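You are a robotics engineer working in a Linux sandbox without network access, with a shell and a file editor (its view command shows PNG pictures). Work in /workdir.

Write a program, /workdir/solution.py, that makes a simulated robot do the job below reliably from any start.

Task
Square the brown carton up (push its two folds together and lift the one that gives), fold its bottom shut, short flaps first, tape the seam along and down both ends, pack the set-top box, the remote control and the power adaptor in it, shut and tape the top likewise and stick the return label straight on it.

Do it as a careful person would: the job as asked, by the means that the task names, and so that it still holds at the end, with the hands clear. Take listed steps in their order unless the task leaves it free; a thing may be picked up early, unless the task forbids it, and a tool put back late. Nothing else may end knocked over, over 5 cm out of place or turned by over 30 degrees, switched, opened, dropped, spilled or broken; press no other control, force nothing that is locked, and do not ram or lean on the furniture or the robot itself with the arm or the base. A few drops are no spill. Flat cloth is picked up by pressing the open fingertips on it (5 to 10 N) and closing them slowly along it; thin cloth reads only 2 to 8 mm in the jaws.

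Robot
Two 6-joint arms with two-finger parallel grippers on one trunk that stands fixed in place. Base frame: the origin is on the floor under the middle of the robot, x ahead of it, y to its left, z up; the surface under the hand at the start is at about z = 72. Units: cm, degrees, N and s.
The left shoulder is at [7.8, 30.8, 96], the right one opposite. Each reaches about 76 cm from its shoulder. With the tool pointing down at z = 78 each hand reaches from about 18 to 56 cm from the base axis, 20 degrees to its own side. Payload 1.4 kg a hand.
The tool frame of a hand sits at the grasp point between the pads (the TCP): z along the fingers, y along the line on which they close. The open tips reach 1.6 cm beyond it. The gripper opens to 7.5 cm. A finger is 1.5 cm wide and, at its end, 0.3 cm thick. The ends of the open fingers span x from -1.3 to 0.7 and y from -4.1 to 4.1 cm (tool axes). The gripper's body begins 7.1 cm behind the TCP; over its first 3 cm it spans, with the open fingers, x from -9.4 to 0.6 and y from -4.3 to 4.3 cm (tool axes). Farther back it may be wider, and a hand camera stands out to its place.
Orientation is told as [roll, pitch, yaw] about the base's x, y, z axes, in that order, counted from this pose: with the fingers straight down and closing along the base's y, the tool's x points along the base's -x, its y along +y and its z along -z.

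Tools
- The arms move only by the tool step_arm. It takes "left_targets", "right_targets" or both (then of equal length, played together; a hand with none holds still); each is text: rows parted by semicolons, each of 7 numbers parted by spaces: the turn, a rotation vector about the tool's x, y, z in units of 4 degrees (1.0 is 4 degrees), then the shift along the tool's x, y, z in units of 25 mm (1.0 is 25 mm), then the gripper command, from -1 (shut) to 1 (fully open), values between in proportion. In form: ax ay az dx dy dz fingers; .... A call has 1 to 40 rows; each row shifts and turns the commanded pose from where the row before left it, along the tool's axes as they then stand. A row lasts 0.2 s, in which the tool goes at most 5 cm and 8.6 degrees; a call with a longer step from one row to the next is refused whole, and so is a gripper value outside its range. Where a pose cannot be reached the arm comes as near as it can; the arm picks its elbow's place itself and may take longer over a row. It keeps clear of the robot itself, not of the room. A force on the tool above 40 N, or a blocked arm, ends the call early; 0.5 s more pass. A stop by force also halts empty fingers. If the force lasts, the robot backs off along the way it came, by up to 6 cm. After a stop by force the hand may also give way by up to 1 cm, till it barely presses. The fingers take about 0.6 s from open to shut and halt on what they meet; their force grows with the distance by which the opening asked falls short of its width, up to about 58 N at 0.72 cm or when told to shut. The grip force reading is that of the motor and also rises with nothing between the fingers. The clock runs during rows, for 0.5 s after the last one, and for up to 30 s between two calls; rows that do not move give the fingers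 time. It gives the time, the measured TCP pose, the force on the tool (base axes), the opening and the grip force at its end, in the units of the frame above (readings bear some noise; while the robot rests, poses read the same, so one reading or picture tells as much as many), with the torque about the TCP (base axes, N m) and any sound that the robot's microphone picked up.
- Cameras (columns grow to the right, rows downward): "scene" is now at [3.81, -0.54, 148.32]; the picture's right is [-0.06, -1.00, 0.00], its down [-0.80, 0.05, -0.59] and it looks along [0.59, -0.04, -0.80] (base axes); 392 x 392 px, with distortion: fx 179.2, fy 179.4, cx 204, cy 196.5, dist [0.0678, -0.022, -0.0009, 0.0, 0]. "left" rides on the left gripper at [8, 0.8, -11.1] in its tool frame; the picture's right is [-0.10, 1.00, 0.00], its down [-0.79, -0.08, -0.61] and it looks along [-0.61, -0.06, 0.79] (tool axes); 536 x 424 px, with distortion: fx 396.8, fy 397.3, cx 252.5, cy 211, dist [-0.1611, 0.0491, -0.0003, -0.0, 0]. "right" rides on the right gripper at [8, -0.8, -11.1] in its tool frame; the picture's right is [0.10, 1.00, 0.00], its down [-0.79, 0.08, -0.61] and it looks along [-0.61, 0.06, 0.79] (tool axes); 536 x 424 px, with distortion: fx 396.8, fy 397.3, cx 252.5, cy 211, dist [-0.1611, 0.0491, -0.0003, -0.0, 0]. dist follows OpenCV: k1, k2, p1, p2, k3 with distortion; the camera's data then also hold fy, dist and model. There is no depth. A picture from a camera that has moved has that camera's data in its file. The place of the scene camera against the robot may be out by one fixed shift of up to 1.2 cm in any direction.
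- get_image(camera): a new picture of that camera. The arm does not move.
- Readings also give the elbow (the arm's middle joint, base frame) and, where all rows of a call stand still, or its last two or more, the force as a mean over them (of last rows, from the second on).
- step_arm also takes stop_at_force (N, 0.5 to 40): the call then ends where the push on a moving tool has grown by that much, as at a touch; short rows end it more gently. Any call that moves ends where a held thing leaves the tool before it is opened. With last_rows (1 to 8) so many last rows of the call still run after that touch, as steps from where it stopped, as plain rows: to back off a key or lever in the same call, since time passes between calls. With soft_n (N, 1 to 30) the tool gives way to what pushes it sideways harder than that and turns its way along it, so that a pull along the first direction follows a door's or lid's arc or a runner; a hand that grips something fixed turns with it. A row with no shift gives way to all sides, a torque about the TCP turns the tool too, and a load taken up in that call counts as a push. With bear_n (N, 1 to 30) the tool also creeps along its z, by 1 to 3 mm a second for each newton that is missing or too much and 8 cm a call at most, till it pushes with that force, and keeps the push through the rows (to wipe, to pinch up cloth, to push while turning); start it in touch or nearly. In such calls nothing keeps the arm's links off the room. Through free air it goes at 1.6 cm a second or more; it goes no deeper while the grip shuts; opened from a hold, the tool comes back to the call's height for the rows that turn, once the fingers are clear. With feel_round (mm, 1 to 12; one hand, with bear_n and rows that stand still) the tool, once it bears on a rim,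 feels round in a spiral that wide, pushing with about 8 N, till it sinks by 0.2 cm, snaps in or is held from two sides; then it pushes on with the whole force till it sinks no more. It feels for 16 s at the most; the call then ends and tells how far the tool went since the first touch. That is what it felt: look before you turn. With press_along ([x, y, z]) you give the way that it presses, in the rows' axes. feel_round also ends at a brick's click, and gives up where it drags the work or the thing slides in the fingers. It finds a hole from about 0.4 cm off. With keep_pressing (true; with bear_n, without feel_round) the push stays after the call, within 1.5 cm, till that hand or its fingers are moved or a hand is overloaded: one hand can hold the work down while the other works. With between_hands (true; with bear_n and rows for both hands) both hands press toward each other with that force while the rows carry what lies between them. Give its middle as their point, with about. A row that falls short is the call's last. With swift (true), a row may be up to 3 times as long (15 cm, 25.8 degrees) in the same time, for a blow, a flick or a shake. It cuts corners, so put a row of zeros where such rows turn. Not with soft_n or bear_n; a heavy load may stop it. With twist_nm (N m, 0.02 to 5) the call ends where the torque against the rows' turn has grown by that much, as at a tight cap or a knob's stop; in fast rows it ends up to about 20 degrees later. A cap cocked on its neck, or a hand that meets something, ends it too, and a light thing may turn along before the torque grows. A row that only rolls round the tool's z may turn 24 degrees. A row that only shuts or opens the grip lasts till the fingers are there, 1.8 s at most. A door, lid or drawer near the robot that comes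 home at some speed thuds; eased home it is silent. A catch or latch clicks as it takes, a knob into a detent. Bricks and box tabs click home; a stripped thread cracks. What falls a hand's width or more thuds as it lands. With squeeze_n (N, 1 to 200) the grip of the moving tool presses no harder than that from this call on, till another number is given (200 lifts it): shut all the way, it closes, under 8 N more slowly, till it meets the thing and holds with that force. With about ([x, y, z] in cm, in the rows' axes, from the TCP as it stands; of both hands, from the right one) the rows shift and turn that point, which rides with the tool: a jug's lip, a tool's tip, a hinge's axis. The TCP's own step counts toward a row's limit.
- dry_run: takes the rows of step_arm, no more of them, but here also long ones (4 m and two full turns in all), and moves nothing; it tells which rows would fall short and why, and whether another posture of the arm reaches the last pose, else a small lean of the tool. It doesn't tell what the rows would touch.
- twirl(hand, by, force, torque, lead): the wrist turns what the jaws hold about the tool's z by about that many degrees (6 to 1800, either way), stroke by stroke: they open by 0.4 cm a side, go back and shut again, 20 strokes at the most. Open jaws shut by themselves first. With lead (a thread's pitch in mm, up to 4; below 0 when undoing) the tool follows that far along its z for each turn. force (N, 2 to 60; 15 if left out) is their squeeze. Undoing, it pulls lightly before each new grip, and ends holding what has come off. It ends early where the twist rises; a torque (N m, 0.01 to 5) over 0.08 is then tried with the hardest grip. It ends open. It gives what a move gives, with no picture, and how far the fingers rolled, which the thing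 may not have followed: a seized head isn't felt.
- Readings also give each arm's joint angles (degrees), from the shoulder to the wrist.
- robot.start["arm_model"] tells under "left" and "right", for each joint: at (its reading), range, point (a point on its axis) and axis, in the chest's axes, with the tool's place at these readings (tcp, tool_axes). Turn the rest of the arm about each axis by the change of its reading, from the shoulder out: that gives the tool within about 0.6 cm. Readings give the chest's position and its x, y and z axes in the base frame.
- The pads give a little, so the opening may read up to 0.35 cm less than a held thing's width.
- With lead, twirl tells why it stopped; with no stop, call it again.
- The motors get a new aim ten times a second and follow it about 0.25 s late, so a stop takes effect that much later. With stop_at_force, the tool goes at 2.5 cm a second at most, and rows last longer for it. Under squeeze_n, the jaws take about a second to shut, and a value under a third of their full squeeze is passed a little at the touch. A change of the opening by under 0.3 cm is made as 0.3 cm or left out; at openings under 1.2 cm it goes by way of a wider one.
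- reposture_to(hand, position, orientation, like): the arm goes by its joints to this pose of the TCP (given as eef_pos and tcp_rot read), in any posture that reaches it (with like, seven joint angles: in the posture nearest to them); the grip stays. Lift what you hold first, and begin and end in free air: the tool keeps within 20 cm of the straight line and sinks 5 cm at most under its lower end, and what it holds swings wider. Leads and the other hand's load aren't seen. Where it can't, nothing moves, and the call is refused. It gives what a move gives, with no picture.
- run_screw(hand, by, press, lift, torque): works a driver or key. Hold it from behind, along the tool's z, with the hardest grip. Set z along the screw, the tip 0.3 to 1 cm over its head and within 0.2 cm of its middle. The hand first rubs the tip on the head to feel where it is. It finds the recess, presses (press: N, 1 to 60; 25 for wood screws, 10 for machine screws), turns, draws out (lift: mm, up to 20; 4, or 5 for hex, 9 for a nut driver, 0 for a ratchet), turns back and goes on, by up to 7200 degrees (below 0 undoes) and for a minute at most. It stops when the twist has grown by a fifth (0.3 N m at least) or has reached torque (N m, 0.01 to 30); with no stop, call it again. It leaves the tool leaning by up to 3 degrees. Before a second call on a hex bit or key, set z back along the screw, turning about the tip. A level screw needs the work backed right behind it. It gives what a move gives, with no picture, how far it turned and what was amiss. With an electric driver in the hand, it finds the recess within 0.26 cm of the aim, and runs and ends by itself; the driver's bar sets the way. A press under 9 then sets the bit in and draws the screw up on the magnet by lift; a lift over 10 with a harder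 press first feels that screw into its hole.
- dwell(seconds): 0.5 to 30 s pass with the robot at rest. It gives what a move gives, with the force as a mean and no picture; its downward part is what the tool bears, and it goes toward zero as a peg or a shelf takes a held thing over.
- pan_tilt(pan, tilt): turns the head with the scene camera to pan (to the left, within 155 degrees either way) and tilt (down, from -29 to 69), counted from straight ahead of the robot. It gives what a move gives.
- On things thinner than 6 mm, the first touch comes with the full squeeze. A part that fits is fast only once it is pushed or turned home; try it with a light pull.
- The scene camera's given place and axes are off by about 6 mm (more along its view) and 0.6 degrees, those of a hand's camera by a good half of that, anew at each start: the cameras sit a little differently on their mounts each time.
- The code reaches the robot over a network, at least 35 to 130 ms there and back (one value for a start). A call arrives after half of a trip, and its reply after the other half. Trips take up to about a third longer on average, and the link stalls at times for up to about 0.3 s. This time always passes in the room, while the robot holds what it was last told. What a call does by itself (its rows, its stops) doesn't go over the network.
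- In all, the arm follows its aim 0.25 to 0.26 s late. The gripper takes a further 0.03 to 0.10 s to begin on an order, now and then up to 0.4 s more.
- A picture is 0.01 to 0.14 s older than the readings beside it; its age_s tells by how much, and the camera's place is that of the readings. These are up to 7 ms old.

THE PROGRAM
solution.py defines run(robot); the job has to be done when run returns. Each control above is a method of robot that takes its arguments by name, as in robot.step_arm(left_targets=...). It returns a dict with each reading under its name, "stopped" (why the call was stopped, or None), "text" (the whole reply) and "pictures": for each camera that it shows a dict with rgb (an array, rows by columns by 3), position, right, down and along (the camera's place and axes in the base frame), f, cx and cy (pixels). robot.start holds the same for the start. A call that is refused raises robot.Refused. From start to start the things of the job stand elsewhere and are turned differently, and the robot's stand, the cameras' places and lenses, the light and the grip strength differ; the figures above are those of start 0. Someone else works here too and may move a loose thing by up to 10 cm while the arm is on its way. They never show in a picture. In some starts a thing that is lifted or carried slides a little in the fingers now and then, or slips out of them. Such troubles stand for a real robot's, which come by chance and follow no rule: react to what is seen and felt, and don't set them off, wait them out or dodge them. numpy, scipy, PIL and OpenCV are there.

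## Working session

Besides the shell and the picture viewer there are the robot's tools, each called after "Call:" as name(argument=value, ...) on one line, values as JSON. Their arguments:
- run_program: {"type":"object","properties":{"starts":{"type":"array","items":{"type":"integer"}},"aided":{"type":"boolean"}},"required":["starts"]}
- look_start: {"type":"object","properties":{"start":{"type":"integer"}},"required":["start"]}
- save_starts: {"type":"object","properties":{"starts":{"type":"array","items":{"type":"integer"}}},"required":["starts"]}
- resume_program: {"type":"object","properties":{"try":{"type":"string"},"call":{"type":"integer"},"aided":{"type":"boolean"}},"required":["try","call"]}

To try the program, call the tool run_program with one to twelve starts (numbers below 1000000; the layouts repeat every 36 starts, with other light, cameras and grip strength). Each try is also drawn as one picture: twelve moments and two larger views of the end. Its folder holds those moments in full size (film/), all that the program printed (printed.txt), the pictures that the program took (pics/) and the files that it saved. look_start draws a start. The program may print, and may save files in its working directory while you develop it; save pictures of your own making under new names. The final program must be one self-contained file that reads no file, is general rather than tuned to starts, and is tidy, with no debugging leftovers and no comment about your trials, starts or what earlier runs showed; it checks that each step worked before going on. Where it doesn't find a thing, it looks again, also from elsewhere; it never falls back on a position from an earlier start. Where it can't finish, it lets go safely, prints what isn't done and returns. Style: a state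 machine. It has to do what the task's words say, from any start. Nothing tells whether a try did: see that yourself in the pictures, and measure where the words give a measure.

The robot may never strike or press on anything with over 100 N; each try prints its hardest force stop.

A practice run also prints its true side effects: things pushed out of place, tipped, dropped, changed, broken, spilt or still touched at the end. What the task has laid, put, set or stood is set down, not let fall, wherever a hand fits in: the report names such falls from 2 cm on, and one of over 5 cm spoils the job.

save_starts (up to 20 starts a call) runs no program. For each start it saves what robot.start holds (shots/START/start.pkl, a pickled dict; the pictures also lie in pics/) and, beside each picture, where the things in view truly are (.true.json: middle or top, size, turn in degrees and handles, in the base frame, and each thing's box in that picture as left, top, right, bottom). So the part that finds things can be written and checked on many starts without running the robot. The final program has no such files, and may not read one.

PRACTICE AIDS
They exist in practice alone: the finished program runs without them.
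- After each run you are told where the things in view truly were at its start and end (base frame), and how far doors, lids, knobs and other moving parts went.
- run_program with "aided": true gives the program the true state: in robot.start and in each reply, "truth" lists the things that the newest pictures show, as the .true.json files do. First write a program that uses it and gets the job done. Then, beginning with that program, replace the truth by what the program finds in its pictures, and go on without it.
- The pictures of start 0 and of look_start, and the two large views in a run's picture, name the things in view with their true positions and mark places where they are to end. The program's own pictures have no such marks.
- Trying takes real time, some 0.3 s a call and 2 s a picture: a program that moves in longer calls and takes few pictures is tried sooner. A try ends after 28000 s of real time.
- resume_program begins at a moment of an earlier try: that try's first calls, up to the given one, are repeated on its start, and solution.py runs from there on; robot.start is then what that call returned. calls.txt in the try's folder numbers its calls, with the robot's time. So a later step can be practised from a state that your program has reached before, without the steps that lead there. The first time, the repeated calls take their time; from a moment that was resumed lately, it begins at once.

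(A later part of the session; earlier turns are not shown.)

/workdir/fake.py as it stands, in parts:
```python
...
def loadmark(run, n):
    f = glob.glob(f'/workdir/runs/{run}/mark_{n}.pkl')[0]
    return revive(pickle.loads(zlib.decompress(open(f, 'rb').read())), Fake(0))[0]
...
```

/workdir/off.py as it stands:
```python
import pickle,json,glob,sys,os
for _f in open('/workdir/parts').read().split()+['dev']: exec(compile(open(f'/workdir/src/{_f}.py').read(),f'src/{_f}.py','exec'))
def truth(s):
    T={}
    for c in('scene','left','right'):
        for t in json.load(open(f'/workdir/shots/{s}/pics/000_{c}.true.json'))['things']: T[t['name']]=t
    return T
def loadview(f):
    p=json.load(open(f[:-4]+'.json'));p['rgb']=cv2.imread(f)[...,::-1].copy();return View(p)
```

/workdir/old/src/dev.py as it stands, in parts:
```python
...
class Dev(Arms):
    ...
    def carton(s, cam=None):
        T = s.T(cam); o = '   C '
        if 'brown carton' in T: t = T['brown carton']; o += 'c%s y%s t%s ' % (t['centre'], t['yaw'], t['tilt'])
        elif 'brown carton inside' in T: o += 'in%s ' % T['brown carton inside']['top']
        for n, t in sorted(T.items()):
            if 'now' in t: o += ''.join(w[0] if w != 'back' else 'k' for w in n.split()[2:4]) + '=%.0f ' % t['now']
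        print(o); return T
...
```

```bash
cd /workdir; cat src/bench.py src/things.py
```

```text
# ---------------------------------------------------------------- knowing where things are

class Moved(Trouble):
    """A thing is no longer where it was when the move was planned."""


class Bench:
    """What is known of the table and the things on it, and the ways to look at them and get to them."""

    def __init__(self, robot):
        self.arms = Arms(robot)
        self.eyes = Eyes(self.arms)
        self.table, self.carton, self.gun, self.feeder = None, FlatCarton(), Gun(), Feeder()
        self.items, self.held, self.reserved = [SetTopBox(), Remote(), Adaptor()], {}, []
        self.label, self.gun_home = None, None

    def things(self):
        """The things that stand on the table."""
        held = [thing for thing, _ in self.held.values()]
        return [thing for thing in (self.carton, self.gun, self.feeder, *self.items) if thing.floor == TABLE and thing not in held]

    def others(self, *but):
        return [self.table.leaflet] + [block for thing in self.things() if thing.known and thing not in but for block in thing.blocks()]

    def obstacles(self, *but):
        if self.table is None:
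            return [Block.between((0, -200, 0), (200, 200, TABLE + 10))]
        beside = Block.between((self.table.front + 5, -200, 0), (200, self.table.right - 8, TABLE + 14))
        return [TABLE_TOP, beside, *self.others(*but)]

    def rest(self, *hands):
        self.arms.travel({hand: rest_aim(hand) for hand in hands or SIDE}, self.obstacles())

    def views(self, *hands):
        return [self.eyes.view(camera) for camera in ("scene", *hands)]

    def cleared(self, view, thing):
        """A view without the other things that could hide a thing or be taken for it."""
        known = [other for other in self.things() if other.known and other is not thing]
        if isinstance(thing, Card):
            known = [other for other in known if other is self.gun or norm(other.at - view.at) < norm(thing.at - view.at)]
        blocks = [block for other in known if other is not self.carton for block in other.blocks()] + [self.table.leaflet] * (thing.name != "carton")
        view = view.without([block.balls(50) for block in blocks], 0.2)
        if isinstance(thing, Item):
            view.open &= self.table.inside(view.spots(TABLE)) > 0.3
        if self.carton in known and isinstance(self.carton, Carton) and thing.floor == TABLE:
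            look = self.carton.look(view)
            view.open &= ~(look.cover(self.carton.faces()) & (cv2.morphologyEx(look.likeness, cv2.MORPH_CLOSE, np.ones((7, 7))) > 0.3))
        return view

    def best_fit(self, guesses, views, within):
        """Of some guesses at a thing, the one that fits the views best within some distance of its place; and how well."""
        spots, found = plan_spots(TABLE), []
        for guess in guesses:
            allowed = (self.table.inside(spots) > -1) & (np.linalg.norm(spots - level(guess.at, TABLE), axis=-1) < within)
            looks = [guess.look(view) for view in views]
            above = [look for look in looks[1:] if look.view.at[2] > guess.height + 14 and look.agreement(guess.faces())[0] > 0.3]
            starts = [guess] * guess.known + [searched(guess, look, allowed) for look in looks[:1] + above]
            for k, start in enumerate(starts):
                if all(start.way_from(before) > 2 for before in starts[:k]):
                    thing = fitted(start, looks)
                    seen, filled = np.array([look.agreement(thing.faces()) for look in looks]).T
                    found.append((sum(look.score(thing.faces()) for look in looks), seen @ filled / max(seen.sum(), 0.5), thing))
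        return max(found, key=lambda entry: entry[0])[:0:-1]

    def spot(self, thing, views, guesses=None, within=14.0):
        """Brings what is known of a thing up to date, if the views show it."""
        views = [self.cleared(view, thing) for view in views]
        found, quality = self.best_fit(guesses or [thing], views, within if thing.known else 200)
        if quality >= 0.5:
            thing.__class__, thing.__dict__ = type(found), dict(vars(found), known=True)
        return quality >= 0.5

    def locate(self, thing, views, guesses=None):
        """Finds a thing in the views, or else anywhere on the table with the arms out of the way, or else from close by."""
        if self.spot(thing, views, guesses, 200 if isinstance(thing, Item) else 14):
            return
        self.rest()
        views = self.views()
        if self.spot(thing, views, guesses, 200):
            return
        for hand in SIDE:
            if hand not in self.held:
                target = level(thing.at, TABLE) if thing.known else vec(self.table.front + 25, self.table.left - 44 + 24 * SIDE[hand], TABLE)
                for aim in self.eyes.lookouts(hand, target, self.obstacles(), 2, (30, 48), (25, 80)):
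                    self.arms.travel({hand: aim}, self.obstacles())
                    if self.spot(thing, [self.eyes.view(hand)], guesses, 200):
                        return
                self.rest(hand)
        raise Trouble(f"the {thing.name} is not to be seen")

    def follow(self, things, views):
        """Finds again those of some things that are seen to have left their place; tells whether there were any."""
        moved = False
        for thing in things:
            if thing is not self.carton and thing.shows:
                shares = [thing.look(self.cleared(view, thing)).agreement(thing.faces()) for view in views if view.takes_in(thing.faces())]
                if max((filled for seen, filled in shares if seen > 0.6), default=1) < 0.5:
                    before = thing.but()
                    moved |= self.spot(thing, views) and thing.way_from(before) > 2
        return moved

    def look_round(self, guesses=None):
        """Finds the carton, and any other thing that has left its place."""
        views = self.views()
        self.locate(self.carton, views, guesses)
        self.follow(self.things(), views)
        return views[0]

    def come_to(self, thing, aims, touched=()):
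        """Brings the hands to their aims near a thing and looks once more at it."""
        self.arms.travel(aims, self.obstacles(*touched))
        self.look_closely(thing, *aims)

    def check_unmoved(self, thing):
        seen = thing.but()
        if self.spot(seen, self.views()) and seen.way_from(thing) > 2:
            vars(thing).update(vars(seen))
            raise Moved(f"the {thing.name} has been moved")

    def look_closely(self, thing, *hands):
        before = thing.but()
        self.arms.settle(*hands)
        views = self.views(*hands)
        if not self.spot(thing, views):
            raise Trouble(f"the {thing.name} is not to be seen")
        if thing.way_from(before) > 3:
            raise Moved(f"the {thing.name} has been moved")
        tips = [level(self.arms.now(hand).tip) for hand in hands]
        if self.follow([other for other in self.things() if other is not thing and cdist([other.at], tips).min() < 22], views):
            raise Moved("a thing near the hands has been moved")


# ---------------------------------------------------------------- the things of the job

def sheet(x0, x1, half_width, z0, z1):
    return [(x0, -half_width, z0), (x1, -half_width, z1), (x1, half_width, z1), (x0, half_width, z0)]


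def neutral(view):
    """Grey, black and white, as against the green table and the brown card."""
    shade = 1 - ramp(view.light, 0.15, 0.55)
    pinkness, warmth = view.pinkness + 0.06 * shade, view.warmth - 0.14 * shade
    return ramp(pinkness, 0.03, 0.075) * ramp(-warmth, -0.11, -0.06) * ramp(view.warmth, -0.22, -0.15)


def white_look(view, point):
    """Printed white near a point, lit or in shadow: neutral and about as bright as the brightest thing close by."""
    def square(size):
        return np.ones((2 * round(0.5 * size * view.focal[0] / norm(point - view.at)) + 1,) * 2)

    light = cv2.morphologyEx(view.light, cv2.MORPH_CLOSE, square(0.8))
    likeness = neutral(view) * ramp(light / (cv2.dilate(light, square(2.5)) + 0.01), 0.6, 0.8) * ramp(light, 0.55, 0.8)
    return Look(view, likeness, np.log(light + 0.1) + 3 * view.pinkness)


class Thing:
    """A thing on the table: where it stands, its outline and bulk in its own frame, and how it looks."""

    name, yaws, spread = "", range(0, 180, 6), (2.0, 2.0, 8.0)
    height, floor, footing, shows = TABLE, TABLE, 6.0, True

    def __init__(self, at=(50, -15, 0), yaw=0.0):
        self.at, self.yaw, self.known = level(at), yaw, False

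    @property
    def R(self):
        return turn(Z, self.yaw)

    def but(self, **changes):
        other = copy.copy(self)
        vars(other).update(changes)
        return other

    def shifted(self, numbers):
        """A copy, changed by the numbers of a fit."""
        return self.but(at=self.at + level(numbers), yaw=self.yaw + numbers[2])

    def outline(self):
        return np.concatenate([block.faces() for block in self.bulk()])

    def faces(self):
        return self.at + self.outline() @ self.R.T

    def blocks(self):
        return [block.placed(self.at, self.R) for block in self.bulk()]

    def balls(self, step=3.0):
        return np.concatenate([block.balls(step) for block in self.blocks()])

    def towards(self, other, share):
        return self.but(at=self.at + share * (other.at - self.at), yaw=self.yaw + share * (other.yaw - self.yaw))

    def way_from(self, other):
        """How far its corners lie from those of another placing."""
        return float(np.linalg.norm(self.faces() - other.faces(), axis=-1).max())


class Card(Thing):
    name = "carton"

    def look(self, view):
        return Look(view, ramp(view.warmth, 0.12, 0.19) * ramp(view.redness, 0.075, 0.115), view.warm)


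class FlatCarton(Card):
    """Its x runs from the fold that stays down to the fold that gives."""

    yaws, height, footing = range(-170, 10, 3), 73.3, 12.0

    def outline(self):
        return np.array([sheet(-18.5, -3.5, 11.9, 72.75, 73.27), sheet(-3.5, 18.5, 12.4, 73.3, 73.3),
                         sheet(-18.5, 3.5, 12.4, 72.35, 72.35), sheet(3.5, 18.5, 11.9, 72.35, 72.85)])

    def bulk(self):
        return [Block.between((-18.5, -12.4, TABLE), (18.5, 12.4, 73.3))]


class Carton(Card):
    """The squared carton. Its x runs along the seams; each tumble takes it a quarter turn away from the robot.

    The flaps of the end that is up, or comes up next, are told in the order -x, +x, near, far: 0 is open, 90 shut."""

    LENGTH, WIDTH, DEPTH, SHORT_FLAP, LONG_FLAP = 22.6, 15.8, 9.6, 7.1, 7.6
    MIDDLES = (79.8, 84.45, 79.8, 77.15)
    OUTWARD = (-X, X, Y, -Y)

    def __init__(self, at, yaw):
        super().__init__(at, yaw)
        self.tumbles, self.skew, self.flaps, self.spread = 0, 0.0, np.zeros(4), (2.0, 2.0, 6.0, 12.0)

    yaws = property(lambda self: self.yaw + np.arange(-40, 41, 5.0))
    height = property(lambda self: self.MIDDLES[self.tumbles])
    footing = property(lambda self: (7.0, 10.0, 14.0, 9.5)[self.tumbles])
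    centre = property(lambda self: level(self.at, self.height))
    rim = property(lambda self: self.centre + self.DEPTH / 2 * Z)
    taped = property(lambda self: self.tumbles > 1 or self.flaps.min() == 90)
    along = property(lambda self: heading(self.yaw))
    away = property(lambda self: heading(self.yaw - 90))

    def shifted(self, numbers):
        other = super().shifted(numbers)
        if len(numbers) > 3 and not self.taped:
            other.skew = self.skew + numbers[3]
        return other

    def tumbled(self):
        return self.but(tumbles=self.tumbles + 1, skew=0.0 if self.taped else self.skew, flaps=np.zeros(4))

    def outline(self):
        half, faces = vec(self.LENGTH, self.WIDTH, self.DEPTH) / 2, []
        for k, out in enumerate(self.OUTWARD):
            edge, side = half * out, half * np.cross(Z, out)
            faces.append([edge - side - half * Z, edge + side - half * Z, edge + side + half * Z, edge - side + half * Z])
            for up, angle in ((Z, self.flaps[k]), (-Z, 0 if self.tumbles < 2 else 90)):
                cos, sin, _ = heading(angle)
                hinge, flap = edge + half * up + 0.2 * sin * up, (self.SHORT_FLAP if k < 2 else self.LONG_FLAP) * (cos * up - sin * out)
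                faces.append([hinge - side, hinge + side, hinge + side + flap, hinge - side + flap])
        (cos, sin, _), lying = heading(self.skew), 1 - self.tumbles % 2
        faces = np.array(faces) @ np.array([X, (-sin, cos, 0), Z]) @ turn(X, -90 * lying).T
        return faces + (self.height - lying * half[1] * (1 - cos)) * Z

    def bulk(self):
        corners = self.outline().reshape(-1, 3)
        return [Block.between(corners.min(0), corners.max(0))]

    def top_pixels(self, view):
        """Rows of pixels along the carton's top: three in its middle and two to each side."""
        block = self.blocks()[0]
        return view.project(block.centre + np.array([[(x, y, block.size[2] / 2) for x in range(-8, 9, 2)]
                                                     for y in (-1, 0, 1, -5, -4, 4, 5)]) @ block.R.T)

    def taped_share(self, view):
        warmth = sample(view.warmth, self.top_pixels(view))
        return np.mean(np.median(warmth[:3], 0) - np.median(warmth[3:]) > 0.17)

    def top_in(self, view):
        """What a view shows on top of the carton: an "open" mouth, a "taped" seam or "plain" card."""
        if np.percentile(sample(view.light, self.top_pixels(view)), 20) < 0.25:
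            return "open"
        return "taped" if self.taped_share(view) > 0.5 else "plain"

    def body(self):
        """The upright carton without its flaps."""
        return Block(self.centre, (self.LENGTH, self.WIDTH, self.DEPTH), self.R)

    def hinge(self, k):
        """The middle of a flap's hinge, the way out over its wall, and the flap's length."""
        out = self.R @ self.OUTWARD[k]
        return self.rim + out * ((self.LENGTH if k < 2 else self.WIDTH) / 2 - 0.2), out, self.SHORT_FLAP if k < 2 else self.LONG_FLAP


class Item(Thing):
    """One of the things to pack: a box, known by its top face.

    Its berth in the carton is told by how far across and up it lies, its turn, and the lean of the hand that puts it there."""

    size, jut, weight, middle, footing = vec(0, 0, 0), 0.0, 1.0, Z, 4.0

    @property
    def height(self):
        return self.floor + self.size[2]

    def outline(self):
        length, width = self.size[:2] / 2
        return np.array([sheet(-length, length, width, self.height, self.height)])

    def bulk(self):
        return [Block((self.floor + self.size[2] / 2) * Z, self.size + 2 * self.jut * X)]

    def look(self, view):
        return Look(view, neutral(view), view.pinkness)

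    @property
    def width(self):
        return self.size[1]

    def holds(self):
        """The TCP's places and the tool's frames, in the thing's own frame, at which it can be pinched."""
        for side, lean, flip in itertools.product((0, 8, -8), (0, 12, -12, 25, -25, 40, -40, 55, -55), (1, -1)):
            R = axes(leaning(X, lean, Y, side), flip * X)
            depth = min(2.0, self.size[2] - 0.45 - abs(R[2, 0]) - 3 * abs(R[2, 1]))
            if depth > 0.8:
                yield (self.size[2] - depth) * Z + (0.8 * R[0, 2]) * X - R @ TIP, R


class SetTopBox(Item):
    name, size, weight, berth = "set-top box", vec(11, 5.6, 2.8), 1.5, (-2.6, 0, 0, 0)

    def look(self, view):
        return Look(view, neutral(view) * ramp(-view.light, -1.05, -0.8), view.pinkness - 0.2 * view.light)


class Remote(Item):
    name, size, weight, berth = "remote control", vec(13.5, 3.8, 2), 0.8, (3.9, 0, 0, 9)


class Adaptor(Item):
    """Its prongs jut out of one end. It goes crosswise on top of the set-top box, where the short flaps swing past it."""

    name, size, jut, weight, berth = "power adaptor", vec(6.2, 4.2, 3), 1.7, 0.8, (-2.3, 2.8, 90, 0)

    def look(self, view):
        return Look(view, neutral(view) * ramp(view.light, 0.3, 0.45), view.pinkness)


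class Gun(Thing):
    """The tape gun on its side; its x runs from the handle to the roller."""

    name, yaws, height, spread = "tape gun", range(-90, 90, 4), 75.5, (2.0, 2.0, 5.0)
    BALLS = np.array([*[(a, -1.7, 0, 1.8) for a in range(-14, -1, 2)], (9, -2.5, 0, 3.2), (13.5, -4.5, 0, 2.7),
                      *[(*(vec(4.1, 1.1, z) + 4.2 * heading(a)), 1.1) for a in range(0, 360, 30) for z in (-1.8, 1.8)]])
    MIDDLE, ROLLER, HANDLE = 74.9, vec(14.15, -5.1, 0), vec(-5, -1.7, -0.3)
    TAPING = axes(leaning(-X, 15), X)
    width, weight, middle = 2.2, 5.0, vec(1.5, 0.1, 2.9)

    def holds(self):
        """The hold for taping, then those for carrying."""
        for R in (self.TAPING, *(axes(leaning(-X, lean), -X) for lean in (20, 30, 38))):
            yield self.HANDLE + (self.MIDDLE - TABLE) * Z, R

    def balls(self, step=None):
        return placed(self.BALLS, level(self.at, self.MIDDLE), self.R)

    def outline(self):
        hub = [np.array(sheet(-3.4, 3.4, 1.4, 77.4, 77.4)) @ turn(Z, a).T + (4.1, 1.1, 0) for a in range(0, 180, 45)]
        return np.r_[Block((-7.8, -1.85, self.MIDDLE), (12.8, 2.1, 2.6)).faces(), hub]

    def bulk(self):
        return [Block((-8.3, -1.7, self.MIDDLE), (14, 2.6, 3)), Block((4.1, 1.1, self.MIDDLE), (10.4, 10.4, 5.8)),
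                Block((11.5, -3.2, self.MIDDLE), (8, 6.5, 5.8))]

    def look(self, view):
        return Look(view, ramp(-view.warmth, 0.15, 0.3), -view.warm)


class Label(Thing):
    """Its x runs from the end that is pinched, and may be raised, to the other one."""

    name, spread, raised, pressed = "label", (2.0, 2.0, 8.0), 0.0, False
    yaws = property(lambda self: self.yaw + np.arange(-30, 31, 5.0))
    PINCH = -3.3 * X

    def outline(self):
        return np.array([sheet(-5 + 0.2 * self.raised, -1.7, 3, self.height + self.raised, self.height),
                         sheet(-1.7, 5, 3, self.height, self.height)])

    def point(self, spot):
        return level(self.at, self.height) + self.R @ spot

    def look(self, view):
        return white_look(view, level(self.at, self.height))


class Feeder(Label):
    """The feeder is known by the label that lies on it."""

    name, yaws, height, spread = "label feeder", range(-90, 90, 4), 79.5, (2.0, 2.0, 5.0)

    def outline(self):
        return np.array([sheet(-5, 5, 3, self.height, self.height)])

    def bulk(self):
        return [Block.between((-2.9, -6, TABLE), (9.2, 6, self.height))]


class Table:
    """The edges of the table and the leaflet that stands at its back."""

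    def __init__(self, view):
        spots = plan_spots(TABLE)
        green = view.open & (np.abs(view.pinkness) < 0.05) & (np.abs(view.warmth) < 0.05) & (view.light > 0.55)
        top = spots[patches(plan(view, green, TABLE), 100)]
        self.front, self.right = np.percentile(top[:, :2], 0.1, axis=0)
        self.back, self.left = np.percentile(top[:, :2], 99.9, axis=0)
        paper = plan(view, neutral(view) * (view.light > 0.6) * view.open, TABLE)
        paper = spots[patches(paper * (self.inside(spots) > 0.5) * (spots[..., 0] > self.front + 38), 150)]
        foot = paper[paper[:, 0] < paper[:, 0].min() + 8]
        self.leaflet = Block.between((foot[:, 0].min() - 0.5, foot[:, 1].min() - 1, TABLE), (120, foot[:, 1].max() + 1, 104))

    def inside(self, points):
        """How far points lie within the edges."""
        x, y = points[..., 0], points[..., 1]
        return np.min([x - self.front, self.back - x, self.left - y, y - self.right], 0)


def patches(image, area):
    """The patches of a plan that cover at least so many square centimetres."""
    mask = cv2.morphologyEx((image > 0.5).astype(np.uint8), cv2.MORPH_OPEN, np.ones((4, 4)))
    _, labels, stats, _ = cv2.connectedComponentsWithStats(mask)
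    found = (labels > 0) & (stats[labels, cv2.CC_STAT_AREA] * PLAN_STEP ** 2 >= area)
    if not found.any():
        raise Trouble("the table is not in sight")
    return found


def fitted(thing, looks, reaches=(2.5, 1.5, 1.0, 0.7, 0.5)):
    """The thing, set onto its edges in the looks."""
    def model(numbers):
        faces = thing.shifted(numbers).faces()
        return [look.view.local(faces) for look in looks]

    return thing.shifted(fit_edges(looks, model, thing.spread, reaches, 0.15)[0])


def searched(thing, look, allowed):
    """The thing at the place on the table where it fits a look best."""
    for _ in range(2):
        turned = {yaw: (thing.at, thing.shifted((0, 0, yaw - thing.yaw)).faces()) for yaw in thing.yaws}
        at, yaw = search_plan(look, turned, thing.height, allowed)
        thing = thing.shifted((*(at - thing.at)[:2], yaw - thing.yaw))
    return thing
```

```bash
cd /workdir; sed -n 66,183p src/ways.py; cat t_dry.py
```

```text
def stages(carton, goal):
    return [Stage(carton, goal, k) for k in range(len(Stage.TUMBLE))]


def clamp_aim(hand, R, stage, off=0.0, push=0.0):
    """The end of a finger's back on an end wall. R is told in the carton's frame."""
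    out = SIDE[hand] * heading(stage.yaw)
    R = turn(Z, stage.yaw) @ turn(X, stage.turn) @ R
    return tip_at(stage.point + (Carton.LENGTH / 2 + off) * out, R, push=-push * out)


def flap_aim(carton, k, R, angle, off=0.0, push=0.0):
    """A fingertip on the outer face of a flap, near its free edge. The hands lean apart where the short flaps come closest."""
    hinge, out, length = carton.hinge(k)
    R = turn(np.cross(Z, out), (k < 2) * np.interp(angle, (6, 36, 90, 128), (0, 11, 11, 0))) @ R
    cos, sin, _ = heading(angle)
    normal = cos * out + sin * Z
    thickness = 0.25 + 0.8 * abs(R[:, 0] @ normal) + 0.3 * abs(R[:, 1] @ normal)
    reach = length - np.interp(angle, (15, 40, 90, 120), (1.7, 1.2, 1.7, 1.4))
    point = hinge + reach * (cos * Z - sin * out) + (off + thickness) * normal
    return tip_at(point - 1.3 * (k < 2) * carton.away, R, push=-push * normal)


SHORT_FLAPS, LONG_FLAPS = {"left": 1, "right": 0}, {"left": 3, "right": 2}
SHORT_FOLD = ((6, 3), (14, 5), (24, 6), (36, 6), (50, 6), (70, 6), (90, 6), (110, 6), (128, 6), (140, 6), (148, 6))
LONG_FOLD = ((6, 4), (14, 7), (24, 8), (36, 8), (50, 8), (65, 8), (80, 8), (90, 9))


def flap_block(carton, k, angle, inward):
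    """A flap, made thicker on its inner or its outer side."""
    hinge, out, length = carton.hinge(k)
    cos, sin, _ = heading(angle)
    R = np.column_stack([cos * out + sin * Z, np.cross(Z, out), cos * Z - sin * out])
    return Block(hinge + R @ (-1 if inward else 0.7, 0, length / 2), (2, carton.WIDTH if k < 2 else carton.LENGTH, length), R)


TAIL = 0.3
TAPE_START = ((-15, TAIL, -10, 0, 0), (-12.6, TAIL, -10, 1, 0), (-12.4, TAIL, -10, 5, 0))
TAPE_UP = ((-12.4, TAIL, -10, 5.5, 0), (-12.4, 4.6, -10, 5, 0), (-12.2, 6.5, -10, 2.5, 0), (-10.7, 6.7, -9, 0, 0), (-10.3, 6.1, -8, 0, 2),
           (-10.2, 6.1, -8, 0, 6))
TAPE_ON = ((-10.2, 6.1, -8, 0, 7), (1, 6.1, 0, 0, 7))
TAPE_DOWN = ((6, 6.1, 14, 0, 7), (9, 6.1, 47, 0, 6.5), (10.6, 6.1, 48, 0, 5), (13.6, 6.1, 48, 0, 3), (13.6, 3.6, 48, 0, 0),
             (12.4, 3.4, 48, -2, 0), (12.4, 3.4, 48, -4.5, 0))
TAPE_OFF = ((13.5, 0.5, 32, 0, 0), (15.5, 1, 34, 0, 0), (15.5, 9, 30, 0, 0), (4, 10.5, 10, 0, 0), (-8, 10.5, -5, 0, 0))


def roller_aim(carton, along, up, lean, forward=0.0, down=0.0):
    """The hand that has the gun's roller at a point from the carton's middle, the handle leant along the seam."""
    cos, sin, _ = heading(lean)
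    gun = np.column_stack([-cos * Z - sin * carton.along, sin * Z - cos * carton.along, -carton.away])
    grip, R = gun @ (Gun.HANDLE - Gun.ROLLER), gun @ Gun.TAPING
    return Aim(carton.centre + along * carton.along + up * Z + grip, R, 0.0, forward * carton.along - down * Z, -R.T @ grip)


def straddle_aim(carton, R, up, push=0.0):
    """Open fingers on both long flaps, by the end of the seam."""
    return tip_at(carton.rim + 8.5 * carton.along + up * Z, R, np.interp(up, (0.7, 3.7), (4.5, 5.5)), -push * Z)


def steady_aim(carton, R, up, push=0.0):
    """A fingertip on the far flap, out of the gun's way."""
    return tip_at(carton.rim + 6 * carton.along + 5.8 * carton.away + (0.4 + up) * Z, R, push=-push * Z)


def pinch_frame(side, slant, pitch):
    """One finger above a label and one below, in the label's frame."""
    return turn(Y, pitch) @ turn(Z, slant) @ axes(X, side * Y)


def peeling_aim(feeder, R, back, gap=0.0):
    way = unit(R[:, 2] * (1, 0, 1))
    return tip_at(feeder.point(Label.PINCH - 0.6 * abs(R[0, 0]) * X - back * way), feeder.R @ R, gap)


def label_place(carton, across):
    """Where the label goes: lengthwise on the middle of a long flap."""
    return Label(carton.at + across * carton.away, carton.yaw + 180).but(floor=carton.rim[2], height=carton.rim[2], known=True)


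def laying_aim(label, R, up, gap=0.0, back=0.0):
    """The fingers that hold the label's one end so high over its place, while its other end stays put."""
    free = 5 - Label.PINCH[0]
    return tip_at(label.point((5 - math.sqrt(free ** 2 - min(up, 4.2) ** 2) - back) * X + up * Z), label.R @ R, gap)


def dab_aim(label, R, along, across=0.0, up=0.0, push=0.0):
    return tip_at(label.point(vec(along, across, up + 0.7 * abs(R[2, 0]))), R, push=-push * Z)


def dabs(label, R, rows, columns):
    """The aims of a fingertip that presses on each spot of a grid in turn."""
    return [dab_aim(label, R, along, across, up, push) for along in rows for across in columns
            for up, push in ((1.2, 0), (0, 0), (0, 6), (0, 6), (0, 0), (1.2, 0))]


def packed(item, carton, along, across, floor, yaw):
    return item.but(at=carton.at + along * carton.along + across * carton.away, yaw=carton.yaw + yaw, floor=floor)


def packing_way(grasp, place, carton, lean, gap=0.0):
    """The hand's way down the middle of the open carton and then aside to an item's place, leant off the far flap."""
    last = grasp.aim(place, gap)
    last = tip_at(last.tip + math.sin(math.radians(lean)) * place.width / 2 * Z, turn(carton.along, -lean) @ last.R, gap)
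    across = (place.at - carton.at) @ carton.away
    top = carton.rim[2] + carton.LONG_FLAP + 1.5 - place.floor
    middle = -(across - 0.2 * lean) * carton.away
    return [last.but(middle + top * Z), last.but(middle + 6 * Z), last.but(4 * Z), last]


def carton_walls(carton):
    """The four walls of the upright carton, each with its open flap. The long flaps yield a little."""
    blocks = []
    for k in range(4):
        hinge, out, length = carton.hinge(k)
        thickness, width, aside = (3.3, carton.WIDTH, 1.5) if k < 2 else (0.3, carton.LENGTH, 0.9)
        middle = hinge + (length - carton.DEPTH) / 2 * Z + aside * out
        blocks.append(Block(middle, (thickness, width, length + carton.DEPTH), turn(Z, bearing(out))))
    return blocks
from fake import *
def _cmd(s,h,a): s.last_q[h]=solve_arm(h,a.p,a.R)[0]; return a.p,a.R
_real=Arms.command
Arms.command=_cmd
class Dry(Job):
    def views(s,*h): return []
    def look_round(s,guesses=None):
        if guesses and isinstance(guesses[-1],Carton) and not s.carton.taped: guesses=[g for g in guesses if g.tumbles==s.tt]
        s.spot(s.carton,[],guesses)
    tt=0
    def spot(s,thing,views,guesses=None,within=0):
        if guesses: g=guesses[0]; thing.__class__,thing.__dict__=type(g),dict(vars(g),known=True)
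        return True
    def holding(s,h): return h in s.held
    def go(s,ways,**o):
        s.arms.heard='snap rip'
        for h,w in ways.items():
            for a in (w if isinstance(w,list) else [w]):
                if margin(h,a)<0: s.o+=' !%s%.0f'%(h[0],margin(h,a))
        super().go(ways,**o)
    def step2(s): pass
    def pick(s,t,g): s.o+=' %s%.0f/%.1f'%(g.hand[0].upper(),math.degrees(math.acos(-g.R[2,2])),s.grasp_room(g,t,t)); super().pick(t,g)
    def put(s,h,p): s.o+='>%.0f,%.0f'%tuple(p.at[:2])*isinstance(p,Item); super().put(h,p)
    def drag(s,t,g,*a): s.o+=' drag%.0f'%t.way_from(g); super().drag(t,g,*a)
    def lead(s,g): s.o+=" %s%.0f,%.0f,%.0f/%.1f"%("st"[g.tumbles-s.carton.tumbles],*g.at[:2],g.yaw,s.plan_clamp(s.carton,g)[1]); super().lead(g); s.tt=g.tumbles
    def check_unmoved(s,t): pass
    def peel(s): r=super().peel(); s.o+=' L%.1f'%s.plan_labelling(s.carton)[-1]; return r
    def fold(s,f,*a): s.o+=' f%.1f'%s.plan_folding(s.carton,f)[1]; return super().fold(f,*a)
    def tape(s): s.o+=' T%.1f'%s.plan_taping(s.carton)[2]; return super().tape()
    def release(s,h,p,g):
        if p.floor>TABLE: s.o+=' P%.1f'%s.plan_packing(*s.held[h],s.carton)[2]
        super().release(h,p,g)
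Carton.top_in=lambda c,v: ('taped','plain','open')[b.tt-1]
Carton.taped_share=lambda c,v: 1
_pl=Arms.play
def play(s,steps,*a,**k):
    r=_pl(s,steps,*a,**k)
    if any(s.aim[h].push.any() for h in SIDE):
        lq,ld=dict(s.last_q),dict(s.lead)
        d=apart(*[arm_balls(h,Aim(*_real(s,h,s.aim[h]),s.gap[h])) for h in SIDE]); s.last_q,s.lead=lq,ld
        if d<4: b.o+=' ~%.1f'%d
    return r
Arms.play=play
_tr=Arms.travel
def travel(s,goals,blocks):
    try: _tr(s,goals,blocks)
    except Trouble:
        b.dbg=(goals,blocks); raise
Arms.travel=travel
def dry(k):
    global b
    b=world(k,Dry); b.o=''; t0=time.time()
    if k==8: b.gun.at[1]=-57
    b.gun_home,b.taping=None,[Grasp("right",*next(b.gun.holds()))]; b.parking=vec(b.table.front+22,b.table.right,0); b.rest()
    st=b.stow_gun
    try:
        for n in range(45):
            if st: st=st(); b.o+=' |'
    except Trouble as e: b.o+=' TROUBLE %s %s'%(st.__name__,e)
    print(k,b.o.replace(' |','|'),'%.0fs %.0fs'%(time.time()-t0,b.arms.robot.t),flush=True)

    return b
if __name__=='__main__':
    for k in map(int,sys.argv[1:]): dry(k)
```

```bash
cd /workdir; for s in 0 1 2 3; do echo "== $s"; cut -c1-420 runs/115_start$s/printed.txt | tail -n 22; done; ls ex/ | head -30; ls *.py | tr '\n' ' '
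```

```text
== 0
#257 snap; 200 tape: T1 @43,-19,132 e[0.1 0.1 0.0 0.4] w90/91 f92,91,90,90
269 tumble: T1 @43,-21,95 e[0.2 0.2 4.7 -1.9] w90/90 f-,-,90,90
297 tumble: T2 @43,-21,95 e[0.7 0.4 2.8 -1.9] w90/90 f-,0,1,1
310 tumble: T3 @43,-21,96 e[0.5 0.2 0.2 -1.1] w90/90 f-,0,1,1
pack: a thing near the hands has been moved
312 pack: T3 @43,-21,96 e[0.3 0.1 0.2 -0.8] w90/90 f-,0,1,1 
328 pack: T3 @43,-21,96 e[1.5 0.2 0.2 -1.2] w90/90 f-0,0,-1,1 set[-0.0 -3.6 2.1 1]
360 pack: T3 @42,-21,96 e[0.4 0.2 0.2 -0.9] w90/90 f-0,0,-1,1 set[-0.3 -3.3 2.1 2] rem[1.2 3.0 1.7 -0]
413 pack: T3 @42,-21,97 e[0.4 0.1 0.2 -0.4] w90/90 f-0,0,-1,0 set[-0.1 -3.2 2.1 1] rem[1.3 3.1 1.7 -1] pow[-0.5 -1.9 5.0 -87]
477 pack: T3 @42,-21,97 e[0.4 0.1 0.2 -0.4] w90/90 f-0,0,-1,0 set[-0.1 -3.2 2.1 1] rem[1.3 3.1 1.7 -1] pow[-0.5 -1.9 5.0 -87]
lag-0.1>148 478 fold_short: T3 @42,-21,97 e[0.3 0.3 0.2 0.1] w90/90 f92,90,-1,1
lag-0.2>90 504 fold_long: T3 @45,-16,131 e[0.4 0.1 0.2 -0.5] w90/90 f-,90,-,53
#581 snap, rip; #582 snap;   #583 right arm can: row 13 (row 13: the arm would meet the other arm; s
tape: an arm was stopped
540 tape: T3 @45,-15,129 e[-0.2 -3.6 0.2 -1.1] w90/90 f-,-,-,90
#628 snap; #647 snap; tape: the tape's end is loose
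594 tape: T3 @46,-13,132 e[0.2 -0.0 0.2 0.3] w90/90 f-,-,-,90
#704 snap;   #705 right arm can: row 13 (row 13: the arm would meet the other arm; s
tape: an arm was stopped
gave up
662 tape: T3 @46,-13,132 e[0.2 -0.1 0.2 -0.4] w90/90 f91,-,90,90
Not done: stick the label on
== 1
gauge -1.4 -0.4
40 stow_gun; 62 make_room: flat e[0.5 -1.6 2.0] w2
74 make_room: flat e[-0.0 0.0 -0.6] w2
76 square: T0 @40,-11,87 e[0.2 -0.1 -0.1 -0.6] w93/93 f-,-0,-,0
98 tumble: T0 @41,-11,95 e[-0.1 0.1 -4.6 -4.7] w85/93 f-,-0,0,-
110 tumble: T1 @42,-11,100 e[0.4 0.1 0.0 0.6] w85/85 f-,-0,0,-
111 fetch_gun; lag0.1>148 139 fold_short: T1 @42,-11,99 e[0.6 0.4 0.0 3.0] w88/84 f-,88,1,-
lag-0.2>90 162 fold_long: ?
  #248 right arm can: row 1 (row 1: the arm would meet the other arm; sho
tape: an arm was stopped
#251 snap; 198 tape: T1 @44,-16,130 e[-3.4 -1.9 0.0 -12.7] w89/76 f93,91,90,-
tape: the tape gun was missed
260 tape: ?
  #302 right arm can: row 26 (row 26: the arm is stretched; short by 1.1 
tape: an arm was stopped on its way
282 tape: T1 @47,-14,144 e[1.0 -1.1 0.0 3.2] w89/85 f-,91,90,-
  #316 right arm can: row 1 (row 1: joint 4 at its end (1 is at the shoul
  #327 right arm can: row 18 (row 18: joint 4 at its end (1 is at the sho
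tape: an arm was stopped on its way
gave up
313 tape: T1 @45,-15,124 e[0.6 -0.6 0.0 2.8] w89/83 f-,90,90,-
Not done: shut and tape its bottom
== 2
gauge -1.2 -0.9
40 stow_gun; 62 make_room: flat e[-1.2 -1.5 0.0] w2
74 make_room: flat e[0.1 0.0 -1.1] w2
76 square: T0 @39,-17,89 e[0.3 0.1 -0.1 -0.4] w93/93 f-,-0,0,0
100 tumble: T0 @43,-15,95 e[0.6 0.2 -4.6 -1.9] w87/95 f-,-0,0,0
113 tumble: T1 @43,-15,98 e[0.3 0.2 0.0 0.7] w87/85 f-,-0,0,0
114 fetch_gun; lag-0.2>148 139 fold_short: T1 @43,-15,98 e[0.7 -0.2 0.0 2.0] w92/85 f-,90,-1,-1
lag-0.3>90 165 fold_long: ?
#247 snap, rip; #251 snap; tape: the tape does not run all along the seam
198 tape: T1 @43,-15,129 e[-0.1 0.1 0.0 0.5] w92/85 f92,90,90,90
STOP 279 row 6 (right hand): the held thing left the tool
tape: an arm was stopped
266 tape: T1 @43,-15,130 e[-0.2 0.1 0.0 0.7] w92/85 f92,90,90,90
STOP 302 row 6 (right hand): the held thing left the tool
tape: an arm was stopped on its way
283 tape: T1 @43,-15,130 e[-0.2 0.1 0.0 0.6] w92/85 f92,90,90,90
tape: the tape gun is out of reach
gave up
306 tape: T1 @43,-15,130 e[-0.2 0.1 0.0 0.6] w92/85 f92,90,90,90
Not done: pack the set-top box
== 3
76 square: T0 @45,-13,89 e[0.2 -0.1 -0.1 1.1] w93/94 f-,0,-,0
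101 tumble: T0 @43,-15,95 e[0.1 -0.1 -4.6 -0.8] w88/95 f-,0,0,0
116 tumble: T1 @43,-15,98 e[0.1 0.1 0.0 2.4] w88/86 f-,0,0,0
117 fetch_gun; lag0.0>148 144 fold_short: T1 @43,-15,98 e[0.2 0.2 0.0 4.2] w90/86 f-,90,1,0
lag-0.3>90 166 fold_long: ?
#238 snap; 203 tape: T1 @45,-15,137 e[0.1 -0.1 0.0 2.8] w88/86 f93,90,90,-
  #254 left  rm can: row 21 (row 21: the arm would meet the robot's body;
251 tumble: T1 @45,-13,85 e[-0.0 -0.3 4.7 0.1] w88/90 f-,-,-,-
269 tumble: T2 @45,-15,95 e[0.3 -0.2 2.8 1.6] w88/90 f-,-0,-,1
282 tumble: T3 @45,-15,96 e[0.0 0.2 0.2 2.9] w88/90 f-,-0,-,1
284 pack: T3 @45,-15,96 e[1.5 -0.0 0.2 0.5] w88/90 f-0,-0,-1,1 set[0.5 -3.4 2.1 -0]
335 pack: T3 @44,-14,97 e[-0.6 0.4 0.2 -1.7] w88/90 f-0,-0,1,1 set[-0.2 -2.3 2.1 1] rem[2.2 4.2 1.7 0]
pack: the power adaptor has been moved
385 pack: T3 @44,-15,101 e[0.2 0.1 0.2 2.3] w88/90 f-,-0,-,1 set[0.5 -3.0 2.1 -3] rem[2.4 3.6 1.7 -4]
pack: the power adaptor is not to be seen
401 pack: T3 @44,-15,101 e[0.0 0.4 0.2 2.3] w88/90 f-,-0,-,1 
pack: the power adaptor is not to be seen
456 pack: T3 @44,-15,101 e[0.1 0.5 0.2 2.2] w88/90 f-,-0,-,1 
pack: the power adaptor is not to be seen
gave up
471 pack: T3 @44,-15,101 e[0.1 0.5 0.2 2.2] w88/90 f-,-0,1,- 
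Not done: pack the power adaptor
c1.py
d1.py
e1.py
e2.py
e3.py
e4.py
e5.py
e6.py
e7.py
e8.py
e9.py
g1.py
g2.py
g3.py
inspect.py
k1.py
k2.py
l1.py
label_trace.py
lib.py
sq.py
t1.py
t2.py
t3.py
t4.py
t5.py
tape_trace.py
tumble_trace.py
cal.py cal2.py cal3.py cal4.py clr.py conv.py crop.py ed.py fake.py g1.py id.py kfit.py kin0.py last2.py lay.py lay2.py mont.py off.py r1.py r2.py s1.py s2.py s3.py short.py solution.py summ.py t_a.py t_ad.py t_dry.py t_find.py t_ik.py t_lab.py t_plan.py t_spot.py t_spots.py t_sq.py t_way.py tab.py tipcrop.py 
```

```bash
cd /workdir; cat fake.py; sed -n 1,238p src/core.py | grep -n "def \|^class \|^[A-Z_]* =" | cut -c1-170
```

```text
from off import *
class Fake:
    """ideal arms; pictures replayed from a run folder"""
    class Refused(Exception): pass
    def __init__(s, start, folder=None):
        s.start = pickle.load(open(f'/workdir/shots/{start}/start.pkl', 'rb')); s.r = dict(s.start); s.r['stopped'] = None; s.r['text'] = ''; s.t = 0
        s.pics = sorted(glob.glob(f'{folder}/pics/*.png'))[3:] if folder else []
        s.pose = {h: (vec(*s.r[h + '_eef_pos']), Rotation.from_euler('xyz', s.r[h + '_tcp_rot'], degrees=True).as_matrix() @ DOWN) for h in SIDE}; s.width = {h: 0 for h in SIDE}
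    def step_arm(s, left_targets=None, right_targets=None, **k):
        for h, t in (('left', left_targets), ('right', right_targets)):
            if not t: continue
            p, R = s.pose[h]
            for row in t.split(';'):
                v = vec(*map(float, row.split())); p = p + R @ v[3:6] * 2.5; R = R @ from_rotvec(v[:3] * 4)
            s.pose[h] = p, R; s.r[h + '_eef_pos'] = list(p); s.r[h + '_tcp_rot'] = list(to_rpy(R)); s.r[h + '_opening'] = max(s.width[h], (v[6] + 1) * 3.75)
        s.t += 0.5 + 0.2 * len((left_targets or right_targets).split(';')); s.r['t'] = s.t
        return dict(s.r)
    def pan_tilt(s, **k): return dict(s.r)
    def dwell(s, seconds): s.t += seconds; return dict(s.r)
    def get_image(s, camera):
        f = s.pics.pop(0); assert camera in f, (camera, f)
        p = json.load(open(f[:-4] + '.json')); p['rgb'] = cv2.imread(f)[..., ::-1].copy()
        return dict(s.r, pictures={camera: p})
def drawn(v, faces, scale=1.0, pts=None, flip=False):
    im = cv2.resize(np.clip(v.rgb[..., ::-1] * 150 * (.5 + .5 * v.open[..., None]), 0, 255).astype(np.uint8), None, fx=scale, fy=scale, interpolation=cv2.INTER_CUBIC if scale > 1 else cv2.INTER_AREA)
    for q in v.project(faces): cv2.polylines(im, [np.round(((np.clip(q, -2000, 2000) + .5) * scale - .5) * 16).astype(np.int32)], True, (0, 255, 255), 1, cv2.LINE_AA, 4)
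    return im[::-1, ::-1].copy() if flip else im
def sheetpng(ims, cols, out='/workdir/v/a.png'):
    H = max(i.shape[0] for i in ims); W = max(i.shape[1] for i in ims); ims = [cv2.copyMakeBorder(i, 0, H - i.shape[0], 0, W - i.shape[1], 0) for i in ims]
    while len(ims) % cols: ims.append(ims[0] * 0)
    cv2.imwrite(out, np.vstack([np.hstack(ims[i:i + cols]) for i in range(0, len(ims), cols)]))
def world(s, C=None):
    d = pickle.load(open('/workdir/layouts.pkl', 'rb'))[s]; b = (C or Planner)(Fake(s)); tb = b.table = object.__new__(Table)
    tb.front, tb.left = d['front'], d['left']; tb.back, tb.right = tb.front + 68, tb.left - 87
    tb.leaflet = Block.between((d['lx'], d['ly'] - 46, TABLE), (120, d['ly'], 104))
    b.carton = FlatCarton(*d['flat']); b.gun = Gun(*d['blue tape gun']); b.feeder = Feeder(d['return label'][0], d['return label'][1] + 90)
    b.items = [C(*d[C.name]) for C in (SetTopBox, Remote, Adaptor)]
    for t in b.things(): t.known = True
    return b
def loadmark(run, n):
    f = glob.glob(f'/workdir/runs/{run}/mark_{n}.pkl')[0]
    return revive(pickle.loads(zlib.decompress(open(f, 'rb').read())), Fake(0))[0]
def runview(job, f, rest=True):
    """a picture of a run as the program saw it (arms at rest masked)"""
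    cam = f.split('_')[-1][:-4]; v = loadview(f); E = job.eyes
    v.at, v.R = E.place(cam, E.told(cam, v), E.fix[cam], job.arms.offset.get(cam))
    if cam == 'scene' and rest: v = v.without(sum((arm_parts(h, rest_aim(h)) for h in SIDE), []), .9)
    v.balance(E.colour[cam]); return v
def closeviews(job, fs, gap=0.0):
    """pictures taken together, the arms masked where their own cameras say they are"""
    E=job.eyes; cams=[f.split('_')[-1][:-4] for f in fs]; vs=[loadview(f) for f in fs]; aims={h:rest_aim(h) for h in SIDE}
    for c,v in zip(cams,vs):
        if c!='scene': aims[c]=Aim(*arm_pose(c,E.told(c,v)+job.arms.offset[c]),gap)
    out=[]
    for c,v in zip(cams,vs):
        v.at,v.R=E.place(c,E.told(c,v),E.fix[c],job.arms.offset.get(c))
        for h in SIDE:
            parts=arm_parts(h,aims[h]); v=v.without(parts[:3],.35) if h==c else v.without(parts,.9)
        v.balance(E.colour[c]); out.append(v)
    return out
18:DOWN = np.diag([-1.0, 1.0, -1.0])
19:TABLE = 72.0
22:class Trouble(Exception):
26:def vec(*values):
30:def norm(v):
34:def unit(v):
38:def level(v, z=0.0):
42:def wrap(angle, period=360.0):
46:def heading(angle):
50:def bearing(v):
54:def from_rotvec(v):
58:def rotvec(R):
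62:def turn(axis, angle):
66:def axes(z, x):
73:def leaning(out, angle, side=X, side_angle=0.0):
78:def best_of(options, scores, enough=np.inf):
94:class Block:
100:    def __init__(self, centre, size, R=np.eye(3)):
105:    def between(cls, low, high):
109:    def yaw(self):
112:    def placed(self, origin, R):
115:    def faces(self):
118:    def balls(self, step=2.0):
125:def gaps(balls, blocks):
133:def placed(balls, origin, R):
139:def clearance(balls, blocks):
143:def apart(a, b):
149:SIDE = {"left": 1.0, "right": -1.0}
150:OTHER = {"left": "right", "right": "left"}
151:LIMITS = np.array([[-148, 173], [-88, 118], [2, 175], [-88, 88], [2, 178], [-118, 118]], float)
152:SHOULDER = vec(6, -30, 96)
153:MIRROR = np.diag([1.0, -1.0, 1.0])
154:TOOL_ZERO = np.array([[1.0, 0, 0], [0, 0, 1], [0, -1, 0]])
156:FOREARM_BEND = math.degrees(math.atan2(6.0, 24.5))
157:TIP = vec(-0.3, 0, 1.6)
160:def shoulder(hand):
164:def solve_arm(hand, p, R):
183:def arm_joints(hand, q):
191:def arm_pose(hand, q):
199:def jacobian(hand, q):
206:class Aim:
209:    def __init__(self, p, R, gap=None, push=(0, 0, 0), at=TIP):
214:    def tip(self):
218:    def point(self):
221:    def but(self, shift=(0, 0, 0), gap=None, push=None):
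224:    def slack(self, shift=(0, 0, 0), gap=None):
227:    def towards(self, other, share):
233:def tip_at(point, R, gap=0.0, push=(0, 0, 0)):
237:def margin(hand, aim):
```

```bash
cd /workdir; ls runs/115_start2 | head -30 | tr '\n' ' '; sed -n '236,268p' runs/115_start2/calls.txt | cut -c1-110; echo; sed -n '570,586p' runs/115_start0/calls.txt | cut -c1-110; ls runs/115_start2/pics | tr '\n' ' ' | tail -c 600; cat ex/tape_trace.py | head -40; cat crop.py
```

```text
calls.txt film film.png mark_0.pkl mark_100.pkl mark_113.pkl mark_114.pkl mark_139.pkl mark_165.pkl mark_198.pkl mark_266.pkl mark_283.pkl mark_306.pkl mark_307.pkl mark_40.pkl mark_62.pkl mark_74.pkl mark_76.pkl pics printed.txt solution.py spots.pkl 236 397.0 s step_arm
237 397.8 s step_arm
238 400.2 s step_arm
239 402.4 s step_arm
240 407.0 s step_arm
241 412.2 s step_arm
242 414.8 s step_arm
243 417.2 s step_arm
244 418.1 s step_arm
245 419.9 s step_arm
246 428.5 s step_arm
247 431.3 s step_arm
248 432.7 s step_arm
249 434.1 s step_arm
250 435.5 s step_arm
251 437.3 s step_arm
252 446.0 s step_arm
253 453.6 s step_arm
254 456.4 s step_arm
255 463.0 s step_arm
256 464.2 s step_arm
257 465.0 s step_arm
258 465.8 s step_arm
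259 467.2 s step_arm
260 468.6 s step_arm
261 470.0 s step_arm
262 475.0 s step_arm
263 475.1 s get_image
264 476.4 s step_arm
265 477.4 s step_arm
266 478.4 s step_arm
267 478.6 s get_image
268 480.0 s step_arm

570 999.9 s step_arm
571 1003.3 s step_arm
572 1005.5 s step_arm
573 1006.3 s step_arm
574 1007.3 s step_arm
575 1008.0 s step_arm
576 1009.8 s step_arm
577 1018.5 s step_arm
578 1021.2 s step_arm
579 1022.8 s step_arm
580 1024.2 s step_arm
581 1025.4 s step_arm
582 1027.1 s step_arm
583 1030.4 s step_arm
584 1032.0 s step_arm
585 1033.8 s step_arm
586 1041.9 s step_arm
eft.json 228_left.png 229_right.json 229_right.png 236_scene.json 236_scene.png 242_scene.json 242_scene.png 243_right.json 243_right.png 246_scene.json 246_scene.png 247_right.json 247_right.png 257_scene.json 257_scene.png 258_left.json 258_left.png 291_scene.json 291_scene.png 295_scene.json 295_scene.png 299_scene.json 299_scene.png 300_right.json 300_right.png 302_scene.json 302_scene.png 303_right.json 303_right.png 312_scene.json 312_scene.png 318_scene.json 318_scene.png 319_right.json 319_right.png 324_scene.json 324_scene.png 325_right.json 325_right.png 335_scene.json 335_scene.png def _tilt(s):
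    T = s.arms.robot.T; o = ''
    try: c, u, v, w = frame(T); c = c + s.gauge
    except Exception: c = s.carton.centre; o = '? '
    t, n = s.carton.along, s.carton.away; M = np.array([t, n, Z]); h = s.arms.now('right')
    o += 'rol[%s] c[%s]' % (f1(M @ (h.point - c)), f1(M @ (c - s.carton.centre)))
    g = T.get('blue tape gun')
    gx = h.R @ Gun.TAPING.T @ X; o += ' lean%.0f' % math.degrees(math.atan2(-gx @ t, -gx[2]))
    return o + ' F[%s]' % f1(M @ s.arms.reply['right_force'])
Dev.tilt = _tilt
import sys,cv2,numpy as np,glob,os,json
from off import *
# crop.py cols size x y z half files...: scene crops round a point, hand pictures whole
cols,S=int(sys.argv[1]),int(sys.argv[2]);c=vec(*map(float,sys.argv[3:6]));half=int(sys.argv[6]);ims=[]
for f in sys.argv[7:]:
    im=cv2.imread(f);b=os.path.basename(f)
    if 'scene' in b:
        u,v=loadview(f).project(c).astype(int);im=cv2.copyMakeBorder(im,half,half,half,half,0)[v:v+2*half,u:u+2*half];im=cv2.resize(im,(S,S),interpolation=cv2.INTER_CUBIC)
    else:
        im=cv2.resize(im[::-1,::-1],(S,int(S*424/536)),interpolation=cv2.INTER_AREA);im=cv2.copyMakeBorder(im,0,S-im.shape[0],0,0,0)
    im=(255*(im/255.)**0.8).astype(np.uint8);cv2.putText(im,b[:-4],(4,14),0,0.5,(0,255,255),1);ims.append(im)
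while len(ims)%cols: ims.append(ims[0]*0)
cv2.imwrite('v/a.png',np.vstack([np.hstack(ims[i:i+cols]) for i in range(0,len(ims),cols)]))
```

```bash
cd /workdir; ls runs/115_start2/pics/*.png | xargs -n1 basename | tr '\n' ' ' | cut -c1-1500; echo; ls runs/115_start2/film; python - <<'E'
import pickle
from fake import *
j=loadmark('115_start2',266); print(j.carton.at,j.carton.yaw)
E
```

```text
000_left.png 000_right.png 000_scene.png 003_scene.png 004_scene.png 007_left.png 009_left.png 011_left.png 014_left.png 016_left.png 018_left.png 020_left.png 023_left.png 027_right.png 030_right.png 032_right.png 035_right.png 037_right.png 040_right.png 042_right.png 045_right.png 047_scene.png 048_scene.png 050_scene.png 053_scene.png 054_right.png 056_scene.png 057_right.png 075_scene.png 081_scene.png 082_left.png 083_right.png 090_scene.png 091_scene.png 096_scene.png 097_left.png 098_right.png 119_scene.png 120_scene.png 124_scene.png 125_left.png 126_right.png 134_scene.png 136_scene.png 142_scene.png 143_right.png 147_scene.png 148_right.png 161_scene.png 165_scene.png 166_left.png 167_right.png 189_scene.png 193_scene.png 194_left.png 195_right.png 202_scene.png 205_scene.png 206_left.png 207_right.png 223_scene.png 227_scene.png 228_left.png 229_right.png 236_scene.png 242_scene.png 243_right.png 246_scene.png 247_right.png 257_scene.png 258_left.png 291_scene.png 295_scene.png 299_scene.png 300_right.png 302_scene.png 303_right.png 312_scene.png 318_scene.png 319_right.png 324_scene.png 325_right.png 335_scene.png 

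00_0s.png
01_45s.png
02_76s.png
03_113s.png
04_170s.png
05_215s.png
06_301s.png
07_362s.png
08_394s.png
09_475s.png
10_502s.png
11_535s.png
[ 42.91 -14.76   0.  ] 129.46317193734876
```

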